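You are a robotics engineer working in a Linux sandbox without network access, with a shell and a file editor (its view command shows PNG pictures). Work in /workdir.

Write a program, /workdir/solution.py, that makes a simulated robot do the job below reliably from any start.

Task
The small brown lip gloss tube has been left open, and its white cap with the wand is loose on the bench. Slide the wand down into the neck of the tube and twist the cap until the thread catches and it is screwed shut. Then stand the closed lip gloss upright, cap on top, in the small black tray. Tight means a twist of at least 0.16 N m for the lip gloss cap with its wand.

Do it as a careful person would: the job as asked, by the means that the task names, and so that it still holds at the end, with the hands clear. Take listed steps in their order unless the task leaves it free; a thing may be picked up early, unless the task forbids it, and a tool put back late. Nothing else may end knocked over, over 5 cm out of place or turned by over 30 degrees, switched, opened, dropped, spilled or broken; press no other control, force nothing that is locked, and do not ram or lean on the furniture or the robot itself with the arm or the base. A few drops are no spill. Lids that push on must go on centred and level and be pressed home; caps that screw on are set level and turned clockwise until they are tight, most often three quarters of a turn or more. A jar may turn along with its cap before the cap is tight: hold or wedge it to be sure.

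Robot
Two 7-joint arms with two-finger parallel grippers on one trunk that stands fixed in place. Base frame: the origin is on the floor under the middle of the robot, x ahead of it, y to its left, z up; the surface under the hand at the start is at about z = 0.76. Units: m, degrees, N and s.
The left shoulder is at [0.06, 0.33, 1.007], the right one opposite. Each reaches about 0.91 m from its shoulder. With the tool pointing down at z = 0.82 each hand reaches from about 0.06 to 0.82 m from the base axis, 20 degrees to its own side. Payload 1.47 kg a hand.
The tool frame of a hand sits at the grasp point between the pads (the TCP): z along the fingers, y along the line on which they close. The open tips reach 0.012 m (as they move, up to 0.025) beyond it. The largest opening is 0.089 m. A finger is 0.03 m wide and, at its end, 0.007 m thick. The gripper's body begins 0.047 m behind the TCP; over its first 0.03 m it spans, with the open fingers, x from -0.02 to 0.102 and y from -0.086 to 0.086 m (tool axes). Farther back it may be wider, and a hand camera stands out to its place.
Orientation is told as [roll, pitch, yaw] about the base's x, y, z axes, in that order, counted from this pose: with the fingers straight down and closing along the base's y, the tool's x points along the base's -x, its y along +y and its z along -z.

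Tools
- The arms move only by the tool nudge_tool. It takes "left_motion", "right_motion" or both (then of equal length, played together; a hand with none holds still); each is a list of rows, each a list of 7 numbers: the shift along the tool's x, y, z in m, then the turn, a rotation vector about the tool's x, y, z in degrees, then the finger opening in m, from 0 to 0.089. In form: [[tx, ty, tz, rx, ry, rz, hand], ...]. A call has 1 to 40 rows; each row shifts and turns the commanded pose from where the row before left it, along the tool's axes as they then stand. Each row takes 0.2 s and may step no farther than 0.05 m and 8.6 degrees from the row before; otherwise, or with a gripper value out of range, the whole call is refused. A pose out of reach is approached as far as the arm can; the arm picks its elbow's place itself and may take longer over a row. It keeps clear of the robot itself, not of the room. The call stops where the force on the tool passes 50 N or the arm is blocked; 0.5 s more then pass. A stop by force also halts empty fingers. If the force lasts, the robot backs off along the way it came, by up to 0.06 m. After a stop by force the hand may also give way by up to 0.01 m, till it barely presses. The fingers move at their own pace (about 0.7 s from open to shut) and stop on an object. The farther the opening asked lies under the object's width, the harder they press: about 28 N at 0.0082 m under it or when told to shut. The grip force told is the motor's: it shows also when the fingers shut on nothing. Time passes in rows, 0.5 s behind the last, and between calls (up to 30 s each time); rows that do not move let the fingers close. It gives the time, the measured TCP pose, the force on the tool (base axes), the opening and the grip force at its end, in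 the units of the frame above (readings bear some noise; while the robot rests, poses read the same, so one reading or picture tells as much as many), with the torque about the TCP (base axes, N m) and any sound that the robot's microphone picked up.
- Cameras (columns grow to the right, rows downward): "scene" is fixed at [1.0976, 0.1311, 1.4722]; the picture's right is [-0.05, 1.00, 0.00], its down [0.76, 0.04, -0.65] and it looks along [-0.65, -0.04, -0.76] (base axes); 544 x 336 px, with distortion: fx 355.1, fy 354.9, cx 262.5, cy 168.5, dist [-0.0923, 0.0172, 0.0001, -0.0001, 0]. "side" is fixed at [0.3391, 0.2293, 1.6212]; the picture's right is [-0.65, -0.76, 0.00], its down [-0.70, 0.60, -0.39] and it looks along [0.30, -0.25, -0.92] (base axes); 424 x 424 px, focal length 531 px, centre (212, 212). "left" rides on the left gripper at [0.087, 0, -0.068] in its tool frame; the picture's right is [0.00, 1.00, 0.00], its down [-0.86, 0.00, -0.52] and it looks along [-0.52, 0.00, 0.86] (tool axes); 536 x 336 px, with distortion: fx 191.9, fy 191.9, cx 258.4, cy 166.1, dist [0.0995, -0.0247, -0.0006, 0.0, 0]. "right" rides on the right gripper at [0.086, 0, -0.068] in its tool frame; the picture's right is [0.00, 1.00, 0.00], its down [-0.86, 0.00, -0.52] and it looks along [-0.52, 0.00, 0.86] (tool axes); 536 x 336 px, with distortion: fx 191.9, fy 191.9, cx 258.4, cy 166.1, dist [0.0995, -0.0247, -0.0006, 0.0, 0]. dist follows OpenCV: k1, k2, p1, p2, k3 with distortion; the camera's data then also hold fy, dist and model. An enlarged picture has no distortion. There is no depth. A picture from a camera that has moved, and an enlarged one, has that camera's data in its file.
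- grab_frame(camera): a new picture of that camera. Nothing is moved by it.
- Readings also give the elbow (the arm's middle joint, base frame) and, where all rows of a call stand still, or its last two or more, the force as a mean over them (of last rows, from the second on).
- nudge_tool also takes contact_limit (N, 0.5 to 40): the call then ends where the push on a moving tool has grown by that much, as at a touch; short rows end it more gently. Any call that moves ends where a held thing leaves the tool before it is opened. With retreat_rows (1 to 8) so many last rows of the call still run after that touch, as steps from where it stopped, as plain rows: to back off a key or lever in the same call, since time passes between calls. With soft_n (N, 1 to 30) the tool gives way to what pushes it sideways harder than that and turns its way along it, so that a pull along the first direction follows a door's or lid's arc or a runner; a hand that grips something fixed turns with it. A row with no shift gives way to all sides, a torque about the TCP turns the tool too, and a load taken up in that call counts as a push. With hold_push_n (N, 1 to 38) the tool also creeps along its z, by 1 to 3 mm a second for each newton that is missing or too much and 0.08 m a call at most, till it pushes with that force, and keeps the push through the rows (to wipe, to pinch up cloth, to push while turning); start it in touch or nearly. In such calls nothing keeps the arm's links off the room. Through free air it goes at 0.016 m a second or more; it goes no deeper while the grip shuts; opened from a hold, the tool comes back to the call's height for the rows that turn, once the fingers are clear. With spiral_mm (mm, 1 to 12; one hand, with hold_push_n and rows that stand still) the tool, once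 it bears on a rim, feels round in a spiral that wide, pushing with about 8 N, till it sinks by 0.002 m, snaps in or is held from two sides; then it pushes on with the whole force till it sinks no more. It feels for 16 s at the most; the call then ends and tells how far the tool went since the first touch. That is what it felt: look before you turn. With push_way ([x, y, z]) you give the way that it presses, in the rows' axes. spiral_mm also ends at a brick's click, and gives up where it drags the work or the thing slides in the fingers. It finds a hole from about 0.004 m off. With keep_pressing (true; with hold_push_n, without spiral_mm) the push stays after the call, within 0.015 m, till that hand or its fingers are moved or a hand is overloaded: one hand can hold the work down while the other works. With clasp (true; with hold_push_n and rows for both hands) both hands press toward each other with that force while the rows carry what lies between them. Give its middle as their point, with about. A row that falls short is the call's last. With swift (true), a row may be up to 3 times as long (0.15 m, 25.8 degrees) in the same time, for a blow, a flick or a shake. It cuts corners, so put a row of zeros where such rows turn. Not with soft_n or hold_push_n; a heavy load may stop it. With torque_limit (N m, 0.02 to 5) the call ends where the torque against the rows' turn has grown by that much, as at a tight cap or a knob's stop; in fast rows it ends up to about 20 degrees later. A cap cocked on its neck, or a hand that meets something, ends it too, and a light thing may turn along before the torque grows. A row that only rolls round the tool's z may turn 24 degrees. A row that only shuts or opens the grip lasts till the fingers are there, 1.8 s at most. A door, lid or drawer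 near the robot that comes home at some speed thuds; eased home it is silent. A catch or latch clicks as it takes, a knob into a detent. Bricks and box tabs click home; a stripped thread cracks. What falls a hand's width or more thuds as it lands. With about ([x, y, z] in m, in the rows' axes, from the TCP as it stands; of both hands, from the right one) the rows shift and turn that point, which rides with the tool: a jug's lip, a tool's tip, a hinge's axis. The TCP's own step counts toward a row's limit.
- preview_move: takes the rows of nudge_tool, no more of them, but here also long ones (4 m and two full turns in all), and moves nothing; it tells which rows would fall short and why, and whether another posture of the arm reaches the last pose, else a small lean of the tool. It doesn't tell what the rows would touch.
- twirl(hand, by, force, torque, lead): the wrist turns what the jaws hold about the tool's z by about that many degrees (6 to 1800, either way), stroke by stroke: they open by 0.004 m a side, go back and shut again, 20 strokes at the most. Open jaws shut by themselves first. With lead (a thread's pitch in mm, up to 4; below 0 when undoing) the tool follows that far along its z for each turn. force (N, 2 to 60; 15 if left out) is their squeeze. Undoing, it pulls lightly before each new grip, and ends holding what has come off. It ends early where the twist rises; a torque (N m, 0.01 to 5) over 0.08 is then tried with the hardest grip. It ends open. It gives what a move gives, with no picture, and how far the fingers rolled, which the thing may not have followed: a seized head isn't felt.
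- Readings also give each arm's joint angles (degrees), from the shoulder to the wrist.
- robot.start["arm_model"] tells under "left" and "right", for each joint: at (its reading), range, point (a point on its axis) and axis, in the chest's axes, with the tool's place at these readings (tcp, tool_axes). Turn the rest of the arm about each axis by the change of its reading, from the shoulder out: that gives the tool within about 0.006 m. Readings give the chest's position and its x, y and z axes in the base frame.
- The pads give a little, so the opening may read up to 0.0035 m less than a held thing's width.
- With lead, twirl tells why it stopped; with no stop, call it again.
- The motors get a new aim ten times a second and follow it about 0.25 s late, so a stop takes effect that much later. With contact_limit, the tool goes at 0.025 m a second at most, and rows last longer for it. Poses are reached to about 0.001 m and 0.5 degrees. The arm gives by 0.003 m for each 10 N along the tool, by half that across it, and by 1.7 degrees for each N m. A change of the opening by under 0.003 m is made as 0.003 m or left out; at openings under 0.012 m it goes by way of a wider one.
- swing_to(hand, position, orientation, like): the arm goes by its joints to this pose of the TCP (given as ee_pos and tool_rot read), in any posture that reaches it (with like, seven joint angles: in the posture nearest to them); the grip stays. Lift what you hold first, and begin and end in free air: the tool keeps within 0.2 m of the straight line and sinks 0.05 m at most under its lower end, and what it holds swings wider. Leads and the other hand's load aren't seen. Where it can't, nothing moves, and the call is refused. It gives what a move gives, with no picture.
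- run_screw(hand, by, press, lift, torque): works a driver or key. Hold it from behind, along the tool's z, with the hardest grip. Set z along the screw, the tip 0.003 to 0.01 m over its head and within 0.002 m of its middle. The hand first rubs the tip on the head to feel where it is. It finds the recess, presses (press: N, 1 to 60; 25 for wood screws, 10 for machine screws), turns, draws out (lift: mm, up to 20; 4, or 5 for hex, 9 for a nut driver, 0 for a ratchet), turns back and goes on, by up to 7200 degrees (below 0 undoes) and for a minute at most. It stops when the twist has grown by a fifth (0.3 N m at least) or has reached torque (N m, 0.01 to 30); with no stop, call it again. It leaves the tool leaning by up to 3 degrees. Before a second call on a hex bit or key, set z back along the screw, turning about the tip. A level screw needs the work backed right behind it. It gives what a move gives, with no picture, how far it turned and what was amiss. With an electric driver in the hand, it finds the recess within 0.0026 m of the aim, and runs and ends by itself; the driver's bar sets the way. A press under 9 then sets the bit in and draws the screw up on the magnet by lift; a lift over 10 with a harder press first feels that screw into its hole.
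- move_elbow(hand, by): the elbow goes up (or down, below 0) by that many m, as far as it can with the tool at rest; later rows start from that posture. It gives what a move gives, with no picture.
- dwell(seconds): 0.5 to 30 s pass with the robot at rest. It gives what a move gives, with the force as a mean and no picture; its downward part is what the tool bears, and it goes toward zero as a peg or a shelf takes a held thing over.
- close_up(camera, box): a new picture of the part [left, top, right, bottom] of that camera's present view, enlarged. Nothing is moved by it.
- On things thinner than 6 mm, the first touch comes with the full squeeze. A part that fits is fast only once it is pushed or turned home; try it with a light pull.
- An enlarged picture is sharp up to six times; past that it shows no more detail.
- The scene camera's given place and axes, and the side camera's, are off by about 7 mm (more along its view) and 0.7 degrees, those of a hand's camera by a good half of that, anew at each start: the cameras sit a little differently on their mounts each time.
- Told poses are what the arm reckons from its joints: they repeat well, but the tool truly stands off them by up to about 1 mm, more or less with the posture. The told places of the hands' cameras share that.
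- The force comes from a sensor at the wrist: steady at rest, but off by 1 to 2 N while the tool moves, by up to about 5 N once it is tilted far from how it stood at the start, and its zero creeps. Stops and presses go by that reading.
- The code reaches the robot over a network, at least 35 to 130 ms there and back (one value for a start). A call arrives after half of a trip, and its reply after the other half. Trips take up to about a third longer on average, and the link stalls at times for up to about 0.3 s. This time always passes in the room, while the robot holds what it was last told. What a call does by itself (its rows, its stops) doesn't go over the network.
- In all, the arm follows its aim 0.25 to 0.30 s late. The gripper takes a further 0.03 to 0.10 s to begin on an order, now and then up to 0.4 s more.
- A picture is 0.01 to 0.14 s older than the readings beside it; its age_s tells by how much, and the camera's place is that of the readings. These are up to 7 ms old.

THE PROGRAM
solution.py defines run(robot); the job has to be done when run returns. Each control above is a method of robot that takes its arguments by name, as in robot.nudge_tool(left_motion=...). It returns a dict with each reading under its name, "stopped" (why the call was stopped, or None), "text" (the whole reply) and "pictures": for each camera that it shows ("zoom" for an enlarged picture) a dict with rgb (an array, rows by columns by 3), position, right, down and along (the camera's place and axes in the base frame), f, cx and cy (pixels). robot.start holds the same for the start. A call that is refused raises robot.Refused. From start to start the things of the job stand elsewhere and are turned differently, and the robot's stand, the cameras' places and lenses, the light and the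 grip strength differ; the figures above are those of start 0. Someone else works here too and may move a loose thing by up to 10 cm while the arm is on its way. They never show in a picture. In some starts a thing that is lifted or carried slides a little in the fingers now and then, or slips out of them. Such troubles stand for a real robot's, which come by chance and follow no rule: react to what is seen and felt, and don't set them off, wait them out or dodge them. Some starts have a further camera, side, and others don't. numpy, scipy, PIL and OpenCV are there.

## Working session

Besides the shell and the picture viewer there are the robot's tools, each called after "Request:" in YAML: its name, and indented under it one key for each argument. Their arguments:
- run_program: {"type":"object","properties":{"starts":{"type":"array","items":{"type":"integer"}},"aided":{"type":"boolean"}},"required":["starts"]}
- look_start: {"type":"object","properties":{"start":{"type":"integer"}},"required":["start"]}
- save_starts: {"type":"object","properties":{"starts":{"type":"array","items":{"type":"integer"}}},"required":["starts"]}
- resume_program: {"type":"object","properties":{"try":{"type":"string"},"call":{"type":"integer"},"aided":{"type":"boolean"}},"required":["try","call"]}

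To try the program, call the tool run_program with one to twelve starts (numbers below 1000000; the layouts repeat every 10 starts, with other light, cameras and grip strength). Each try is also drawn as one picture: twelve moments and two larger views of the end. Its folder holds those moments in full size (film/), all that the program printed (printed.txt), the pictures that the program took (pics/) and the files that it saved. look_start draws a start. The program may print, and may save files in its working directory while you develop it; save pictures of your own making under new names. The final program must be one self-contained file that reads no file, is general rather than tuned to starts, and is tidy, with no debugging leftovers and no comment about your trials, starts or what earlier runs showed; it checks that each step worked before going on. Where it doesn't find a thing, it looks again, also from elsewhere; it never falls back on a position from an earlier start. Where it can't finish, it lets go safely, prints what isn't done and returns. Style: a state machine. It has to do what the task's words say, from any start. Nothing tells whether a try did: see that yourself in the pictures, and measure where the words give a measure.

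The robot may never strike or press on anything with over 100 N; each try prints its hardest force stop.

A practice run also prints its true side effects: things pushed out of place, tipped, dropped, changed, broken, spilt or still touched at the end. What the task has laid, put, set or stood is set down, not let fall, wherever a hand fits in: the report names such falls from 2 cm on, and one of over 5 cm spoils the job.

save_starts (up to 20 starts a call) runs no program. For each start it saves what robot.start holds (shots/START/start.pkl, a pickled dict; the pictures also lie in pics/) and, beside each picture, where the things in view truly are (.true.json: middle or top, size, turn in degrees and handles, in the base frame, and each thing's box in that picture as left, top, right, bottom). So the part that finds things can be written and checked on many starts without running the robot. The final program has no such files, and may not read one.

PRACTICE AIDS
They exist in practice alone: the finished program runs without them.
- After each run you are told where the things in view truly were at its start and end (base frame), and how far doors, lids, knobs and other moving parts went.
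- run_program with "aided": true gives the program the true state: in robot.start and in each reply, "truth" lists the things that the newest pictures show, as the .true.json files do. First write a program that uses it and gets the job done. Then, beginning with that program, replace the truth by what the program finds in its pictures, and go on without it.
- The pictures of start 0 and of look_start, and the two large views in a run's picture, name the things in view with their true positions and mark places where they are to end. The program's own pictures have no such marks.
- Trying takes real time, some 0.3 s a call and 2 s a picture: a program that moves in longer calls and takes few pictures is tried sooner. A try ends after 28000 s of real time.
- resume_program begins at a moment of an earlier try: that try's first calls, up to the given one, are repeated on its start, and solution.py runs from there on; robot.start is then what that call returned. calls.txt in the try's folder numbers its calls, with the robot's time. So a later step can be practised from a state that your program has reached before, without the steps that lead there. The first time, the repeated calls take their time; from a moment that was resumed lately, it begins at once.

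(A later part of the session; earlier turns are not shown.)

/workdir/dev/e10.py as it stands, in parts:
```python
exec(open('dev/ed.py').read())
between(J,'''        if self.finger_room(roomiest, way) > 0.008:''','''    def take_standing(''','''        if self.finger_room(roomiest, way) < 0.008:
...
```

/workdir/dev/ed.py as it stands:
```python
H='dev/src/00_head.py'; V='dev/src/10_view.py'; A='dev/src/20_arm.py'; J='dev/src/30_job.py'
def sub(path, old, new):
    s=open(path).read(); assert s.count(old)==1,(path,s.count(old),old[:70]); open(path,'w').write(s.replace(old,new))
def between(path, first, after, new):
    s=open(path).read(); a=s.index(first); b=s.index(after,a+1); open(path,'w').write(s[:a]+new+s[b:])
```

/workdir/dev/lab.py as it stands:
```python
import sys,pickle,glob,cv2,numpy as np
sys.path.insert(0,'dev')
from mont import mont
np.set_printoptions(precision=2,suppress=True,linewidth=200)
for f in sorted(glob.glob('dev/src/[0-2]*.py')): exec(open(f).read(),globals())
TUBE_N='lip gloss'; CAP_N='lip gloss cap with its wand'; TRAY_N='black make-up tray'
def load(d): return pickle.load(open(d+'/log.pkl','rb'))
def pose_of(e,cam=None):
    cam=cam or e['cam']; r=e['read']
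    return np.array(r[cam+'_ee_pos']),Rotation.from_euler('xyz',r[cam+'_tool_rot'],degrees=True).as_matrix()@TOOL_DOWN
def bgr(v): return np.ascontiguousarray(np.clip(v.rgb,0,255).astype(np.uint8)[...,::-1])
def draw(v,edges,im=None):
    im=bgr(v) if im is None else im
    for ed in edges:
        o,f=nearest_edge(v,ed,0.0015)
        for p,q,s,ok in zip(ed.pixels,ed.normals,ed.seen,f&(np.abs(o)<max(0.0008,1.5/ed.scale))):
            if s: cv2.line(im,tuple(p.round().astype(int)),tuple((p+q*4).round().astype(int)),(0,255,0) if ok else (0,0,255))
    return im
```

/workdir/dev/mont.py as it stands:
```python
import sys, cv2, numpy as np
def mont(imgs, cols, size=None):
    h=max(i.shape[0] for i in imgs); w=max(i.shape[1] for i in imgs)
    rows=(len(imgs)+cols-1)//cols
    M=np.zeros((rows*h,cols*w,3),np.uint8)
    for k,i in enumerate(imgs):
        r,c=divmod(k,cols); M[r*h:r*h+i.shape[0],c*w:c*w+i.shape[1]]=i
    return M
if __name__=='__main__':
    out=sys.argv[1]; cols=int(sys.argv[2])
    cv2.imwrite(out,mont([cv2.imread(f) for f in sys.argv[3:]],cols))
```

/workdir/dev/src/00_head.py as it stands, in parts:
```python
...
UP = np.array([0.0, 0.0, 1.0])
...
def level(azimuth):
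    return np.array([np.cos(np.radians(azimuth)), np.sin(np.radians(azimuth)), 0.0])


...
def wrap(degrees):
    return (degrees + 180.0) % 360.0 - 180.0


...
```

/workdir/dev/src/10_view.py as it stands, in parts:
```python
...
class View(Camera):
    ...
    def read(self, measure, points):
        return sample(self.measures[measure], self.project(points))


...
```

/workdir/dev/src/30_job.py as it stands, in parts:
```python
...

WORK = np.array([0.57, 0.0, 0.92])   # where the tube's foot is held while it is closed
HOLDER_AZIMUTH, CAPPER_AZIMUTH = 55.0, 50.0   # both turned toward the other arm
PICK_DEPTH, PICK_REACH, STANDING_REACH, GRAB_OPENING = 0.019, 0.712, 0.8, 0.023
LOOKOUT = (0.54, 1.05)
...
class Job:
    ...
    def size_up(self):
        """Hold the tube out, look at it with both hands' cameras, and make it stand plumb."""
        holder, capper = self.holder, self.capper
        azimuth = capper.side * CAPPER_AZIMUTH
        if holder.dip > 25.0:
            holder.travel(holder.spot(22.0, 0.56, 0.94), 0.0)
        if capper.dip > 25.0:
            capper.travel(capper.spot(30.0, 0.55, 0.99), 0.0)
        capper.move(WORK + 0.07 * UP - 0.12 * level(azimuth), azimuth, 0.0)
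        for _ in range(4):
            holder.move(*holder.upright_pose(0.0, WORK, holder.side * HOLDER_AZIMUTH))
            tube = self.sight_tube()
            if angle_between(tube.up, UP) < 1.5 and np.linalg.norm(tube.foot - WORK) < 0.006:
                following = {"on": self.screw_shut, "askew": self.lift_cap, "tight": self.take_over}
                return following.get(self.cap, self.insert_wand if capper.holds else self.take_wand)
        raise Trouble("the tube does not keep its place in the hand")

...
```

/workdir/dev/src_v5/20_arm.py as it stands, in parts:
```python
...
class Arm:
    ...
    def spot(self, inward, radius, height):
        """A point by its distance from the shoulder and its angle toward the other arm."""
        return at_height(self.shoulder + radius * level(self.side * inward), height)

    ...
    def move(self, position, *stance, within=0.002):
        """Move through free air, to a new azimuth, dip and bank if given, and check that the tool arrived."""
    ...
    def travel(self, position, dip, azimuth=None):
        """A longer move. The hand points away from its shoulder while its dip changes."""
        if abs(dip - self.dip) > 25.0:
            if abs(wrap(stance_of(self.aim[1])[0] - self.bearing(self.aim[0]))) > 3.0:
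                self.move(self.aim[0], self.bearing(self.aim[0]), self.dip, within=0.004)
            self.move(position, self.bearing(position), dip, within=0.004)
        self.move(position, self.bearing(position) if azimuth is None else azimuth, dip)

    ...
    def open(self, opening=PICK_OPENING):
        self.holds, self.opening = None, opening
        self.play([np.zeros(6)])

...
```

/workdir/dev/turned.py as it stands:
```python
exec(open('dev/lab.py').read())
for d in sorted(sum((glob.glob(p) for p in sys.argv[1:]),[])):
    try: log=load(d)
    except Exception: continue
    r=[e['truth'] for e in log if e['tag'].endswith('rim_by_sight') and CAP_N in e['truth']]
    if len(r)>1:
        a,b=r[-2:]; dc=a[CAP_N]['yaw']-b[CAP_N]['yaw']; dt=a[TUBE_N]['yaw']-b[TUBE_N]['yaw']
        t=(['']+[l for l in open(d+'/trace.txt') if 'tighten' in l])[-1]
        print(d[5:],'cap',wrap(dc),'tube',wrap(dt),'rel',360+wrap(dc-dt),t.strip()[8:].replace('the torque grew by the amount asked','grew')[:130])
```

```bash
cd /workdir && cat > /tmp/e.py <<'EOF'
exec(open('dev/ed.py').read())
sub(J,"WORK = np.array([0.57, 0.0, 0.92])   # where the tube's foot is held while it is closed","WORK = np.array([0.6, 0.0, 0.91])   # where the tube's foot is held while it is closed, well in from the bench's edge")
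sub(J,'''        azimuth = capper.side * CAPPER_AZIMUTH
        if holder.dip > 25.0:
            holder.travel(holder.spot(22.0, 0.56, 0.94), 0.0)
        if capper.dip > 25.0:
            capper.travel(capper.spot(30.0, 0.55, 0.99), 0.0)
        capper.move(WORK + 0.07 * UP - 0.12 * level(azimuth), azimuth, 0.0)
''','''        waiting = WORK + 0.07 * UP - 0.12 * level(capper.side * (BESIDE_AZIMUTH if capper.holds else CAPPER_AZIMUTH))
        if holder.dip > 25.0:
            holder.travel(holder.spot(22.0, 0.57, 0.93), 0.0)
        if capper.dip > 25.0:
            capper.travel(capper.spot(22.0, 0.56, waiting[2]), 0.0)
        capper.move(waiting, capper.side * CAPPER_AZIMUTH, 0.0)
''')
sub(J,'''HOLDER_AZIMUTH, CAPPER_AZIMUTH = 55.0, 50.0   # both turned toward the other arm
''','''HOLDER_AZIMUTH, CAPPER_AZIMUTH, BESIDE_AZIMUTH = 55.0, 50.0, 72.0   # all turned toward the other arm
''')
EOF
python3 /tmp/e.py; dev/build.sh dev/hook.py; sed -n '/def size_up/,/def screw_shut/p' dev/src/30_job.py | head -22
```

```text
1369 solution.py
    def size_up(self):
        """Hold the tube out, look at it with both hands' cameras, and make it stand plumb."""
        holder, capper = self.holder, self.capper
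        waiting = WORK + 0.07 * UP - 0.12 * level(capper.side * (BESIDE_AZIMUTH if capper.holds else CAPPER_AZIMUTH))
        if holder.dip > 25.0:
            holder.travel(holder.spot(22.0, 0.57, 0.93), 0.0)
        if capper.dip > 25.0:
            capper.travel(capper.spot(22.0, 0.56, waiting[2]), 0.0)
        capper.move(waiting, capper.side * CAPPER_AZIMUTH, 0.0)
        for _ in range(4):
            holder.move(*holder.upright_pose(0.0, WORK, holder.side * HOLDER_AZIMUTH))
            tube = self.sight_tube()
            if angle_between(tube.up, UP) < 1.5 and np.linalg.norm(tube.foot - WORK) < 0.006:
                following = {"on": self.screw_shut, "askew": self.lift_cap, "tight": self.take_over}
                return following.get(self.cap, self.insert_wand if capper.holds else self.take_wand)
        raise Trouble("the tube does not keep its place in the hand")

    def insert_wand(self):
        """Line the wand up over the mouth, slide it in, and let go of the cap once it is over the neck."""
        holder, capper = self.holder, self.capper
        azimuth = capper.side * CAPPER_AZIMUTH
        over = capper.upright_pose(0.0, holder.held.at(MOUTH + 0.02), azimuth)
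```

Request:
run_program:
  starts: [20,21,23,25,26,29]
  aided: true

```text
start 20: the program ran to its end; ended at 280 s after 179 calls; force stops 0; side effects: none; picture: runs/049_start20/film.png
truly, at the start (base frame, m): lip gloss middle [0.59, 0.12, 0.767], turned -90.0 degrees; black make-up tray top [0.779, 0.133, 0.763], turned -101.0 degrees; lip gloss cap with its wand middle [0.609, 0.0, 0.767], turned -90.0 degrees; make-up tray middle [0.779, 0.133, 0.772], turned -101.0 degrees
truly, at the end (base frame, m): lip gloss middle [0.779, 0.13, 0.794], turned 114.0 degrees; black make-up tray top [0.779, 0.133, 0.763], turned -101.0 degrees; lip gloss cap with its wand middle [0.779, 0.13, 0.807], turned 17.0 degrees; make-up tray middle [0.779, 0.133, 0.772], turned -101.0 degrees; lipstick cap middle [0.938, 0.106, 0.806], turned 174.0 degrees; lipstick cap middle [0.937, 0.081, 0.816], turned 172.0 degrees; slim lipstick cap middle [0.936, 0.057, 0.828], turned 170.0 degrees; eye pencil middle [0.919, -0.018, 0.835], turned -89.0 degrees; lipstick cap middle [0.962, 0.102, 0.808], turned 169.0 degrees; lipstick cap middle [0.963, 0.077, 0.814], turned 176.0 degrees; lip crayon middle [0.944, -0.017, 0.827], turned -91.0 degrees; mini mascara cap with its wand middle [0.987, 0.074, 0.796], turned 172.0 degrees; blue lip balm cap middle [0.993, 0.099, 0.804], turned 172.0 degrees; blusher brush middle [0.964, -0.021, 0.833], turned -89.0 degrees; concealer stick cap middle [1.022, 0.075, 0.835], turned 172.0 degrees; liner brush middle [0.995, -0.034, 0.847], turned -89.0 degrees
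    twist_to ('tighten', True, (' the strokes slip, at about 0.18 N m', 410.0), ': the torque grew by the amount asked; the', 1, (21.7, 22.2))
    twist_to ('tighten', False, (' the strokes slip, at about 0.18 N m', 410.0), '', 11, (22.2, 22.7))
    twist_to ('tighten', True, (' the strokes slip, at about 0.18 N m', 410.0), ': the torque grew by the amount asked; the', 12, (22.0, 22.3))
The lip gloss is screwed shut and stands in the tray.

start 21: the program ran to its end; ended at 174 s after 121 calls; force stops 0; side effects: none; picture: runs/049_start21/film.png
truly, at the start (base frame, m): lip gloss middle [0.54, 0.07, 0.767], turned -90.0 degrees; black make-up tray top [0.681, 0.108, 0.763], turned 149.0 degrees; lip gloss cap with its wand middle [0.559, -0.05, 0.767], turned -90.0 degrees; make-up tray middle [0.681, 0.108, 0.772], turned 149.0 degrees
truly, at the end (base frame, m): lip gloss middle [0.678, 0.109, 0.794], turned 137.0 degrees; black make-up tray top [0.681, 0.108, 0.763], turned 149.0 degrees; lip gloss cap with its wand middle [0.678, 0.109, 0.807], turned 45.0 degrees; make-up tray middle [0.681, 0.108, 0.772], turned 149.0 degrees; eye pencil middle [0.869, -0.068, 0.835], turned -89.0 degrees; lipstick cap middle [0.888, 0.056, 0.806], turned 174.0 degrees; lipstick cap middle [0.887, 0.031, 0.816], turned 172.0 degrees; slim lipstick cap middle [0.886, 0.007, 0.828], turned 170.0 degrees; lipstick cap middle [0.912, 0.052, 0.808], turned 169.0 degrees; lip crayon middle [0.894, -0.067, 0.827], turned -91.0 degrees; lipstick cap middle [0.913, 0.027, 0.814], turned 176.0 degrees; blusher brush middle [0.914, -0.071, 0.833], turned -89.0 degrees; blue lip balm cap middle [0.943, 0.049, 0.804], turned 172.0 degrees; mini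 mascara cap with its wand middle [0.937, 0.024, 0.796], turned 172.0 degrees; liner brush middle [0.945, -0.084, 0.847], turned -89.0 degrees; concealer stick cap middle [0.972, 0.025, 0.835], turned 172.0 degrees
The lip gloss is screwed shut and stands in the tray.

start 23: the program ran to its end; ended at 289 s after 195 calls; force stops 0; side effects: none; picture: runs/049_start23/film.png
truly, at the start (base frame, m): lip gloss middle [0.489, 0.02, 0.767], turned -90.0 degrees; black make-up tray top [0.597, -0.216, 0.763], turned -71.0 degrees; make-up tray middle [0.597, -0.216, 0.772], turned -71.0 degrees; lip gloss cap with its wand middle [0.509, -0.1, 0.767], turned -90.0 degrees; eye pencil middle [0.819, -0.118, 0.835], turned -89.0 degrees; rubber mallet middle [0.78, -0.535, 0.789], turned 2.0 degrees; lip crayon middle [0.844, -0.117, 0.827], turned -91.0 degrees; blusher brush middle [0.864, -0.121, 0.833], turned -89.0 degrees; liner brush middle [0.895, -0.134, 0.847], turned -89.0 degrees; lipstick cap middle [0.837, -0.019, 0.816], turned 172.0 degrees; lipstick cap middle [0.838, 0.006, 0.806], turned 174.0 degrees; slim lipstick cap middle [0.836, -0.043, 0.828], turned 170.0 degrees
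truly, at the end (base frame, m): lip gloss middle [0.599, -0.217, 0.794], turned -87.0 degrees; black make-up tray top [0.597, -0.216, 0.763], turned -71.0 degrees; lip gloss cap with its wand middle [0.599, -0.217, 0.807], turned 86.0 degrees; make-up tray middle [0.597, -0.216, 0.772], turned -71.0 degrees; lipstick cap middle [0.838, 0.006, 0.806], turned 174.0 degrees; lipstick cap middle [0.837, -0.019, 0.816], turned 172.0 degrees; slim lipstick cap middle [0.836, -0.043, 0.828], turned 170.0 degrees; eye pencil middle [0.819, -0.118, 0.835], turned -89.0 degrees; lipstick cap middle [0.862, 0.003, 0.808], turned 169.0 degrees; lipstick cap middle [0.863, -0.023, 0.814], turned 176.0 degrees; lip crayon middle [0.844, -0.117, 0.827], turned -91.0 degrees; blue lip balm cap middle [0.893, 0.0, 0.804], turned 172.0 degrees; mini mascara cap with its wand middle [0.887, -0.026, 0.796], turned 172.0 degrees; blusher brush middle [0.864, -0.121, 0.833], turned -89.0 degrees; concealer stick cap middle [0.922, -0.024, 0.835], turned 172.0 degrees; liner brush middle [0.895, -0.134, 0.847], turned -89.0 degrees
take_tube: the tube is no longer where it was seen
    twist_to ('tighten', True, (' the strokes slip, at about 0.16 N m', 352.0), '): the torque grew by the amount asked; th', 1, (21.4, 21.7))
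    twist_to ('tighten', False, (' the strokes slip, at about 0.16 N m', 352.0), '', 11, (22.4, 21.2))
    twist_to ('tighten', True, (' the strokes slip, at about 0.16 N m', 352.0), '): the torque grew by the amount asked; th', 13, (21.7, 21.6))
The lip gloss is screwed shut and stands in the tray.

start 25: the program ran to its end; ended at 181 s after 135 calls; force stops 0; side effects: none; picture: runs/049_start25/film.png
truly, at the start (base frame, m): lip gloss middle [0.49, 0.02, 0.767], turned -90.0 degrees; black make-up tray top [0.581, -0.241, 0.763], turned -113.0 degrees; make-up tray middle [0.581, -0.241, 0.772], turned -113.0 degrees; lip gloss cap with its wand middle [0.509, -0.1, 0.767], turned -90.0 degrees; lipstick cap middle [0.838, 0.006, 0.806], turned 174.0 degrees; lipstick cap middle [0.837, -0.019, 0.816], turned 172.0 degrees; slim lipstick cap middle [0.836, -0.043, 0.828], turned 170.0 degrees; lipstick middle [0.837, -0.019, 0.794], turned 172.0 degrees; eye pencil middle [0.819, -0.118, 0.835], turned -89.0 degrees; lipstick cap middle [0.862, 0.003, 0.808], turned 169.0 degrees; slim lipstick middle [0.836, -0.043, 0.8], turned 170.0 degrees; lipstick cap middle [0.863, -0.023, 0.814], turned 176.0 degrees
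truly, at the end (base frame, m): lip gloss middle [0.583, -0.237, 0.794], turned -9.0 degrees; black make-up tray top [0.581, -0.241, 0.763], turned -113.0 degrees; lip gloss cap with its wand middle [0.583, -0.237, 0.807], turned 106.0 degrees; make-up tray middle [0.581, -0.241, 0.772], turned -113.0 degrees; lipstick cap middle [0.838, 0.006, 0.806], turned 174.0 degrees; lipstick cap middle [0.837, -0.019, 0.816], turned 172.0 degrees; slim lipstick cap middle [0.836, -0.043, 0.828], turned 170.0 degrees; lipstick middle [0.837, -0.019, 0.794], turned 172.0 degrees; slim lipstick middle [0.836, -0.043, 0.8], turned 170.0 degrees; lipstick cap middle [0.862, 0.003, 0.808], turned 169.0 degrees; eye pencil middle [0.819, -0.118, 0.835], turned -89.0 degrees; lipstick cap middle [0.863, -0.023, 0.814], turned 176.0 degrees; lip crayon middle [0.844, -0.117, 0.827], turned -91.0 degrees; blue lip balm cap middle [0.893, -0.001, 0.804], turned 172.0 degrees; mini mascara cap with its wand middle [0.887, -0.026, 0.796], turned 172.0 degrees; blusher brush middle [0.864, -0.121, 0.833], turned -89.0 degrees
    twist_to ('tighten', True, (' the strokes slip, at about 0.18 N m', 340.0), '): the torque grew by the amount asked; th', 1, (27.8, 27.7))
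    twist_to ('tighten', True, (' the strokes slip, at about 0.18 N m', 340.0), '): the torque grew by the amount asked; th', 2, (28.4, 27.9))
The lip gloss is screwed shut and stands in the tray.

start 26: the program ran to its end; ended at 165 s after 125 calls; force stops 0; side effects: none; picture: runs/049_start26/film.png
truly, at the start (base frame, m): lip gloss middle [0.54, 0.12, 0.767], turned -90.0 degrees; black make-up tray top [0.658, -0.136, 0.763], turned 47.0 degrees; lip gloss cap with its wand middle [0.559, 0.0, 0.767], turned -90.0 degrees; make-up tray middle [0.658, -0.136, 0.772], turned 47.0 degrees
truly, at the end (base frame, m): lip gloss middle [0.66, -0.142, 0.794], turned 3.0 degrees; black make-up tray top [0.658, -0.136, 0.763], turned 47.0 degrees; lip gloss cap with its wand middle [0.66, -0.142, 0.807], turned 120.0 degrees; make-up tray middle [0.658, -0.136, 0.772], turned 47.0 degrees; eye pencil middle [0.869, -0.018, 0.835], turned -89.0 degrees; slim lipstick cap middle [0.886, 0.057, 0.828], turned 170.0 degrees; lipstick cap middle [0.887, 0.081, 0.816], turned 172.0 degrees; lipstick cap middle [0.888, 0.106, 0.806], turned 174.0 degrees; lip crayon middle [0.894, -0.017, 0.827], turned -91.0 degrees; blusher brush middle [0.914, -0.021, 0.833], turned -89.0 degrees; lipstick cap middle [0.913, 0.077, 0.814], turned 176.0 degrees; lipstick cap middle [0.912, 0.102, 0.808], turned 169.0 degrees; liner brush middle [0.945, -0.034, 0.847], turned -89.0 degrees; blue lip balm cap middle [0.943, 0.099, 0.804], turned 172.0 degrees
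The lip gloss is screwed shut and stands in the tray.

start 29: the program ran to its end; ended at 233 s after 185 calls; force stops 0; side effects: none; picture: runs/049_start29/film.png
truly, at the start (base frame, m): lip gloss middle [0.59, 0.07, 0.767], turned -90.0 degrees; black make-up tray top [0.726, 0.196, 0.763], turned 116.0 degrees; lip gloss cap with its wand middle [0.609, -0.05, 0.767], turned -90.0 degrees; eye pencil middle [0.919, -0.068, 0.835], turned -89.0 degrees; make-up tray middle [0.726, 0.196, 0.772], turned 116.0 degrees; lip crayon middle [0.944, -0.067, 0.827], turned -91.0 degrees; slim lipstick cap middle [0.936, 0.007, 0.828], turned 170.0 degrees; blusher brush middle [0.964, -0.071, 0.833], turned -89.0 degrees
truly, at the end (base frame, m): lip gloss middle [0.722, 0.197, 0.794], turned -179.0 degrees; black make-up tray top [0.726, 0.196, 0.763], turned 116.0 degrees; lip gloss cap with its wand middle [0.722, 0.197, 0.807], turned 72.0 degrees; make-up tray middle [0.726, 0.196, 0.772], turned 116.0 degrees; lipstick cap middle [0.938, 0.056, 0.806], turned 174.0 degrees; lipstick cap middle [0.937, 0.031, 0.816], turned 172.0 degrees; eye pencil middle [0.919, -0.068, 0.835], turned -89.0 degrees; slim lipstick cap middle [0.936, 0.007, 0.828], turned 170.0 degrees; lipstick cap middle [0.962, 0.052, 0.808], turned 169.0 degrees; lipstick cap middle [0.963, 0.027, 0.814], turned 176.0 degrees; lip crayon middle [0.944, -0.067, 0.827], turned -91.0 degrees; blue lip balm cap middle [0.993, 0.049, 0.804], turned 172.0 degrees; blusher brush middle [0.964, -0.071, 0.833], turned -89.0 degrees; mini mascara cap with its wand middle [0.987, 0.024, 0.796], turned 172.0 degrees
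take_tube: the right hand shut to 0.0 mm
The lip gloss is screwed shut and stands in the tray.
```

```bash
cd /workdir && cat > dev/align.py <<'EOF'
import glob,re,sys
for f in sorted(glob.glob(sys.argv[1]+'/trace.txt')):
    L=open(f).read().split('\n')
    for i,l in enumerate(L):
        if 'rim_by_touch' in l and 'tip-mouth' in L[i-1]:
            k=i-1; ls=[]
            while 'tip-mouth' in L[k]: ls.append(L[k].split('lean')[1].split()); k-=1
            ls=ls[::-1]
            print(f[5:-10],l.split()[-1],L[i+1].split()[-1] if 'rim' in L[i+1] else '-','tube',ls[-1][0],'wand',' '.join(x[1] for x in ls),re.sub(r'\s+',' ',L[i-1].split('lean')[0][12:]))
EOF
python3 dev/align.py 'runs/049*'; python3 dev/turned.py 'runs/049*'; grep -h "   !" runs/049*/trace.txt | grep -v thud | cut -c1-200 | sort | uniq -c
```

```text
049_start20 54.3 54.3 tube 1.3 wand 0.6 0.3 0.4  [0.21 0.25 6.9 ] 
049_start21 54.2 54.2 tube 0.8 wand 0.7 0.7 0.4  [ 0.16 -0.17 7.71] 
049_start23 54.9 54.9 tube 1.2 wand 0.5 0.3 0.2  [-0.25 -0.23 7.21] 
049_start25 54.2 54.2 tube 0.5 wand 0.5 0.3 0.4 0.1  [0.16 0.32 4.83] 
049_start26 55.2 55.2 tube 0.5 wand 0.8 0.5 0.2 0.3  [-0.2 -0.43 5.39] 
049_start29 54.8 54.8 tube 0.6 wand 0.9 0.5 0.0 0.0  [0.45 0.24 5.54] 
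049_start20 cap 35.0 tube 49.0 rel 346.0  ('tighten', True, (' the strokes slip, at about 0.18 N m', 410.0), ': grew; the', 12, (22.0, 22.3))
049_start21 cap 8.0 tube 20.0 rel 348.0 
049_start23 cap 33.0 tube 47.0 rel 346.0  ('tighten', True, (' the strokes slip, at about 0.16 N m', 352.0), '): grew; th', 13, (21.7, 21.6))
049_start25 cap 10.0 tube 21.0 rel 349.0  ('tighten', True, (' the strokes slip, at about 0.18 N m', 340.0), '): grew; th', 2, (28.4, 27.9))
049_start26 cap 4.0 tube 17.0 rel 347.0 
049_start29 cap -10.0 tube 0.0 rel 350.0 
```

```bash
cd /workdir && python3 - <<'EOF'
exec(open('dev/lab.py').read())
import re
rows=[]
for d in sorted(glob.glob('runs/0[1-4]*')):
    if 33<=int(d[5:8])<=44: continue
    try: log=load(d)
    except Exception: continue
    g=[max(e['read']['left_gripper_force'],e['read']['right_gripper_force']) for e in log if 'read' in e]
    g=[x for x in g if x>12]
    if not g: continue
    r=[e['truth'] for e in log if e.get('tag','').endswith('rim_by_sight') and CAP_N in e['truth']]
    rel=None
    if len(r)>1:
        a,b=r[-2:]; rel=360+wrap(a[CAP_N]['yaw']-b[CAP_N]['yaw']-a[TUBE_N]['yaw']+b[TUBE_N]['yaw'])
    rows.append((round(float(np.median(g)),1),d[5:],rel))
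    last=log[-1]['truth'].get(CAP_N)
print(' | '.join(f'{a} {b} {c}' for a,b,c in sorted(rows))); print(last)
EOF
```

```text
19.8 031_start6 345.0 | 19.9 032_start6 349.0 | 21.8 018_start20 None | 21.8 020_start20 None | 21.8 028_start31 343.0 | 21.8 049_start23 346.0 | 21.9 025_start20 347.0 | 22.3 031_start7 346.0 | 22.3 049_start20 346.0 | 23.0 031_start8 348.0 | 27.6 020_start3 None | 27.7 031_start5 349.0 | 27.7 045_start10 347.0 | 27.7 047_start46 None | 27.8 018_start3 None | 27.8 020_start22 None | 27.8 027_start3 351.0 | 27.8 028_start22 350.0 | 27.8 032_start5 349.0 | 27.8 045_start14 349.0 | 27.8 049_start21 348.0 | 27.8 049_start25 349.0 | 27.8 049_start29 350.0 | 27.9 018_start27 None | 27.9 018_start29 None | 27.9 019_start24 None | 27.9 025_start3 352.0 | 27.9 027_start22 349.0 | 27.9 031_start9 349.0 | 27.9 032_start24 347.0 | 27.9 045_start12 350.0 | 27.9 048_start46 361.0 | 28.0 017_start3 None | 28.0 018_start22 None | 28.0 018_start25 None | 28.0 018_start26 None | 28.0 028_start30 349.0 | 28.1 018_start28 None | 28.1 019_start21 None | 28.1 025_start24 350.0 | 28.1 045_start17 348.0 | 28.1 049_start26 347.0 | 28.2 018_start24 None | 28.3 032_start3 347.0 | 28.4 017_start1 None | 28.4 025_start22 349.0 | 28.5 028_start3 351.0
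{'name': 'lip gloss cap with its wand', 'centre': [0.722, 0.197, 0.807], 'size': [0.014, 0.014, 0.074], 'yaw': 72.0, 'tilt': 0, 'foot_top_z': [0.77, 0.844]}
```

```bash
cd /workdir && cat dev/build.sh && awk 'length>120' dev/src/*.py; wc -l dev/src/*.py; cat dev/src/00_head.py
```

```text
#!/bin/sh
cd /workdir; cat dev/src/[0-9]*.py "$@" > solution.py; python3 -m py_compile solution.py && wc -l solution.py
  154 dev/src/00_head.py
  316 dev/src/10_view.py
  228 dev/src/20_arm.py
  566 dev/src/30_job.py
 1264 total
"""Close the lip gloss and stand it upright in the black tray.

One hand (the holder) takes the tube and turns it upright. The other (the
capper) takes the cap, slides the wand into the neck, lets go, comes back from
above and screws the cap tight. It then takes the closed lip gloss over and
sets it down in the tray. Each state checks its result and names the next one.
"""
import itertools
from collections import Counter, namedtuple

import cv2
import numpy as np
from scipy.spatial.transform import Rotation

UP = np.array([0.0, 0.0, 1.0])
TOOL_DOWN = np.diag([-1.0, 1.0, -1.0])
BENCH = 0.76
PICK_OPENING = 0.04
FINGER_TIP = 0.0235   # how far the nearly shut fingers reach beyond the TCP
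ARM_LENGTH, WRIST_BACK, WRIST_ASIDE = 0.64, 0.247, 0.076   # the length leaves the elbow a little bent


class Trouble(Exception):
    """A step did not work; the message says which and how."""


class Slip(Trouble):
    """A thing has left the hand that held it."""


def first(findings):
    """The first of these that is not None; the later ones are not worked out."""
    return next(filter(None, findings), None)


# ---------------------------------------------------------------- geometry

def unit(v):
    v = np.asarray(v, float)
    return v / np.linalg.norm(v)


def spin(degrees):
    """Rotation matrix of a rotation vector given in degrees."""
    return cv2.Rodrigues(np.radians(np.asarray(degrees, float)))[0]


def spin_of(matrix):
    """Rotation vector, in degrees, of a rotation matrix."""
    return np.degrees(Rotation.from_matrix(matrix).as_rotvec())


def angle_between(a, b):
    return float(np.degrees(np.arctan2(np.linalg.norm(np.cross(a, b)), np.dot(a, b))))


def level(azimuth):
    return np.array([np.cos(np.radians(azimuth)), np.sin(np.radians(azimuth)), 0.0])


def azimuth_of(v):
    return float(np.degrees(np.arctan2(v[1], v[0])))


def wrap(degrees):
    return (degrees + 180.0) % 360.0 - 180.0


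def apart(a, b):
    """Level distance between two points."""
    return float(np.linalg.norm((a - b)[:2]))


def at_height(point, height):
    return np.array([point[0], point[1], height])


def pointing(azimuth, dip, bank=0.0):
    """Tool axes: fingers toward azimuth, dip degrees under level, camera on top, and all banked about the azimuth."""
    z = level(azimuth) * np.cos(np.radians(dip)) - UP * np.sin(np.radians(dip))
    y = level(azimuth - 90.0)
    return spin(bank * level(azimuth)) @ np.stack([np.cross(y, z), y, z], axis=1)


def stance_of(rot):
    """The azimuth, dip and bank of these tool axes."""
    _, y, z = rot.T
    azimuth = azimuth_of(y) + 90.0
    dip, bank = np.degrees([np.arctan2(z @ np.cross(level(azimuth), y), z @ level(azimuth)), np.arcsin(-y[2])])
    return azimuth, float(dip), float(bank)


def box_around(middle, half):
    return middle + np.array(list(itertools.product((-1, 1), repeat=3))) * half


class Rod(namedtuple("Rod", "foot up")):
    """The place of a long round thing: its lower end and its direction."""

    def at(self, height):
        return self.foot + height * self.up

    def seen_from(self, pose):
        return Rod(pose[1].T @ (self.foot - pose[0]), pose[1].T @ self.up)

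    def carried_by(self, pose):
        return Rod(pose[0] + pose[1] @ self.foot, pose[1] @ self.up)


class Sighting(namedtuple("Sighting", "name posture middle rod")):
    """A thing at rest: "lying", "leaning" or "standing", with the point to take it by."""

    @property
    def stands(self):
        return self.posture == "standing"

    def agrees(self, other, tolerance):
        return self.name == other.name and apart(self.middle, other.middle) < tolerance


# ------------------------------------------------------------------ shapes

# A round part: its ends and radius, the colour measure that shows it and the least contrast it has.
Part = namedtuple("Part", "low high radius measure contrast")

RADIUS, SHOULDER, MOUTH = 0.0068, 0.0515, 0.0605
WAND_LENGTH, CAP_LENGTH = 0.0725, 0.0275
BODY = Part(0.0, SHOULDER, 0.0067, "warm", 0.05)
NECK = Part(SHOULDER, MOUTH, 0.0044, "warm", 0.05)
HOLE = Part(MOUTH, MOUTH, 0.0032, "shade", 0.2)
TIP = Part(0.0, 0.011, 0.002, "red", 0.08)
STEM = Part(0.011, 0.04, 0.0013, "either", 0.04)
CAP = Part(WAND_LENGTH - CAP_LENGTH, WAND_LENGTH, RADIUS, "warm", 0.03)
CAP_HOLE = Part(CAP.low, CAP.low, 0.0044, "shade", 0.15)
CAP_ON = CAP._replace(low=SHOULDER, high=SHOULDER + CAP_LENGTH)
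ANY_CAP_ON = CAP_ON._replace(measure="either", contrast=0.05)
SHAPES = {"tube": (BODY, NECK), "wand": (TIP, CAP), "lip gloss": (BODY, CAP_ON)}
GRIP_HEIGHT = {"tube": 0.02, "wand": 0.062, "lip gloss": 0.02}

TRAY_HALF, TRAY_WALL, TRAY_FLOOR, TRAY_RIM = 0.046, 0.003, BENCH + 0.0035, BENCH + 0.024

# Straight pieces of a finger's outline at the pick opening, in mm: tool x, y from the pad's face, tool z.
FINGER = np.array([[[15, 10.7, -12], [15, 10.7, 3.4]], [[15, 9.9, 4.9], [15, 7.8, 4.9]],
                   [[15, 7.2, 7], [15, 7.2, 20]], [[15, 6.2, 21.9], [15, 3.2, 21.9]],
                   [[13, 0, 22.5], [-12, 0, 22.5]], [[-14.9, 0, 18], [-14.9, 0, -8]]]) / 1000


def standing_grip(name, rod):
    """The height on a standing thing at which it is taken: near the top of its thick part."""
    if rod.up[2] > 0:
        return SHAPES[name][-1].high - 0.014
    return CAP.low + 0.001 if name == "wand" else 0.014
```

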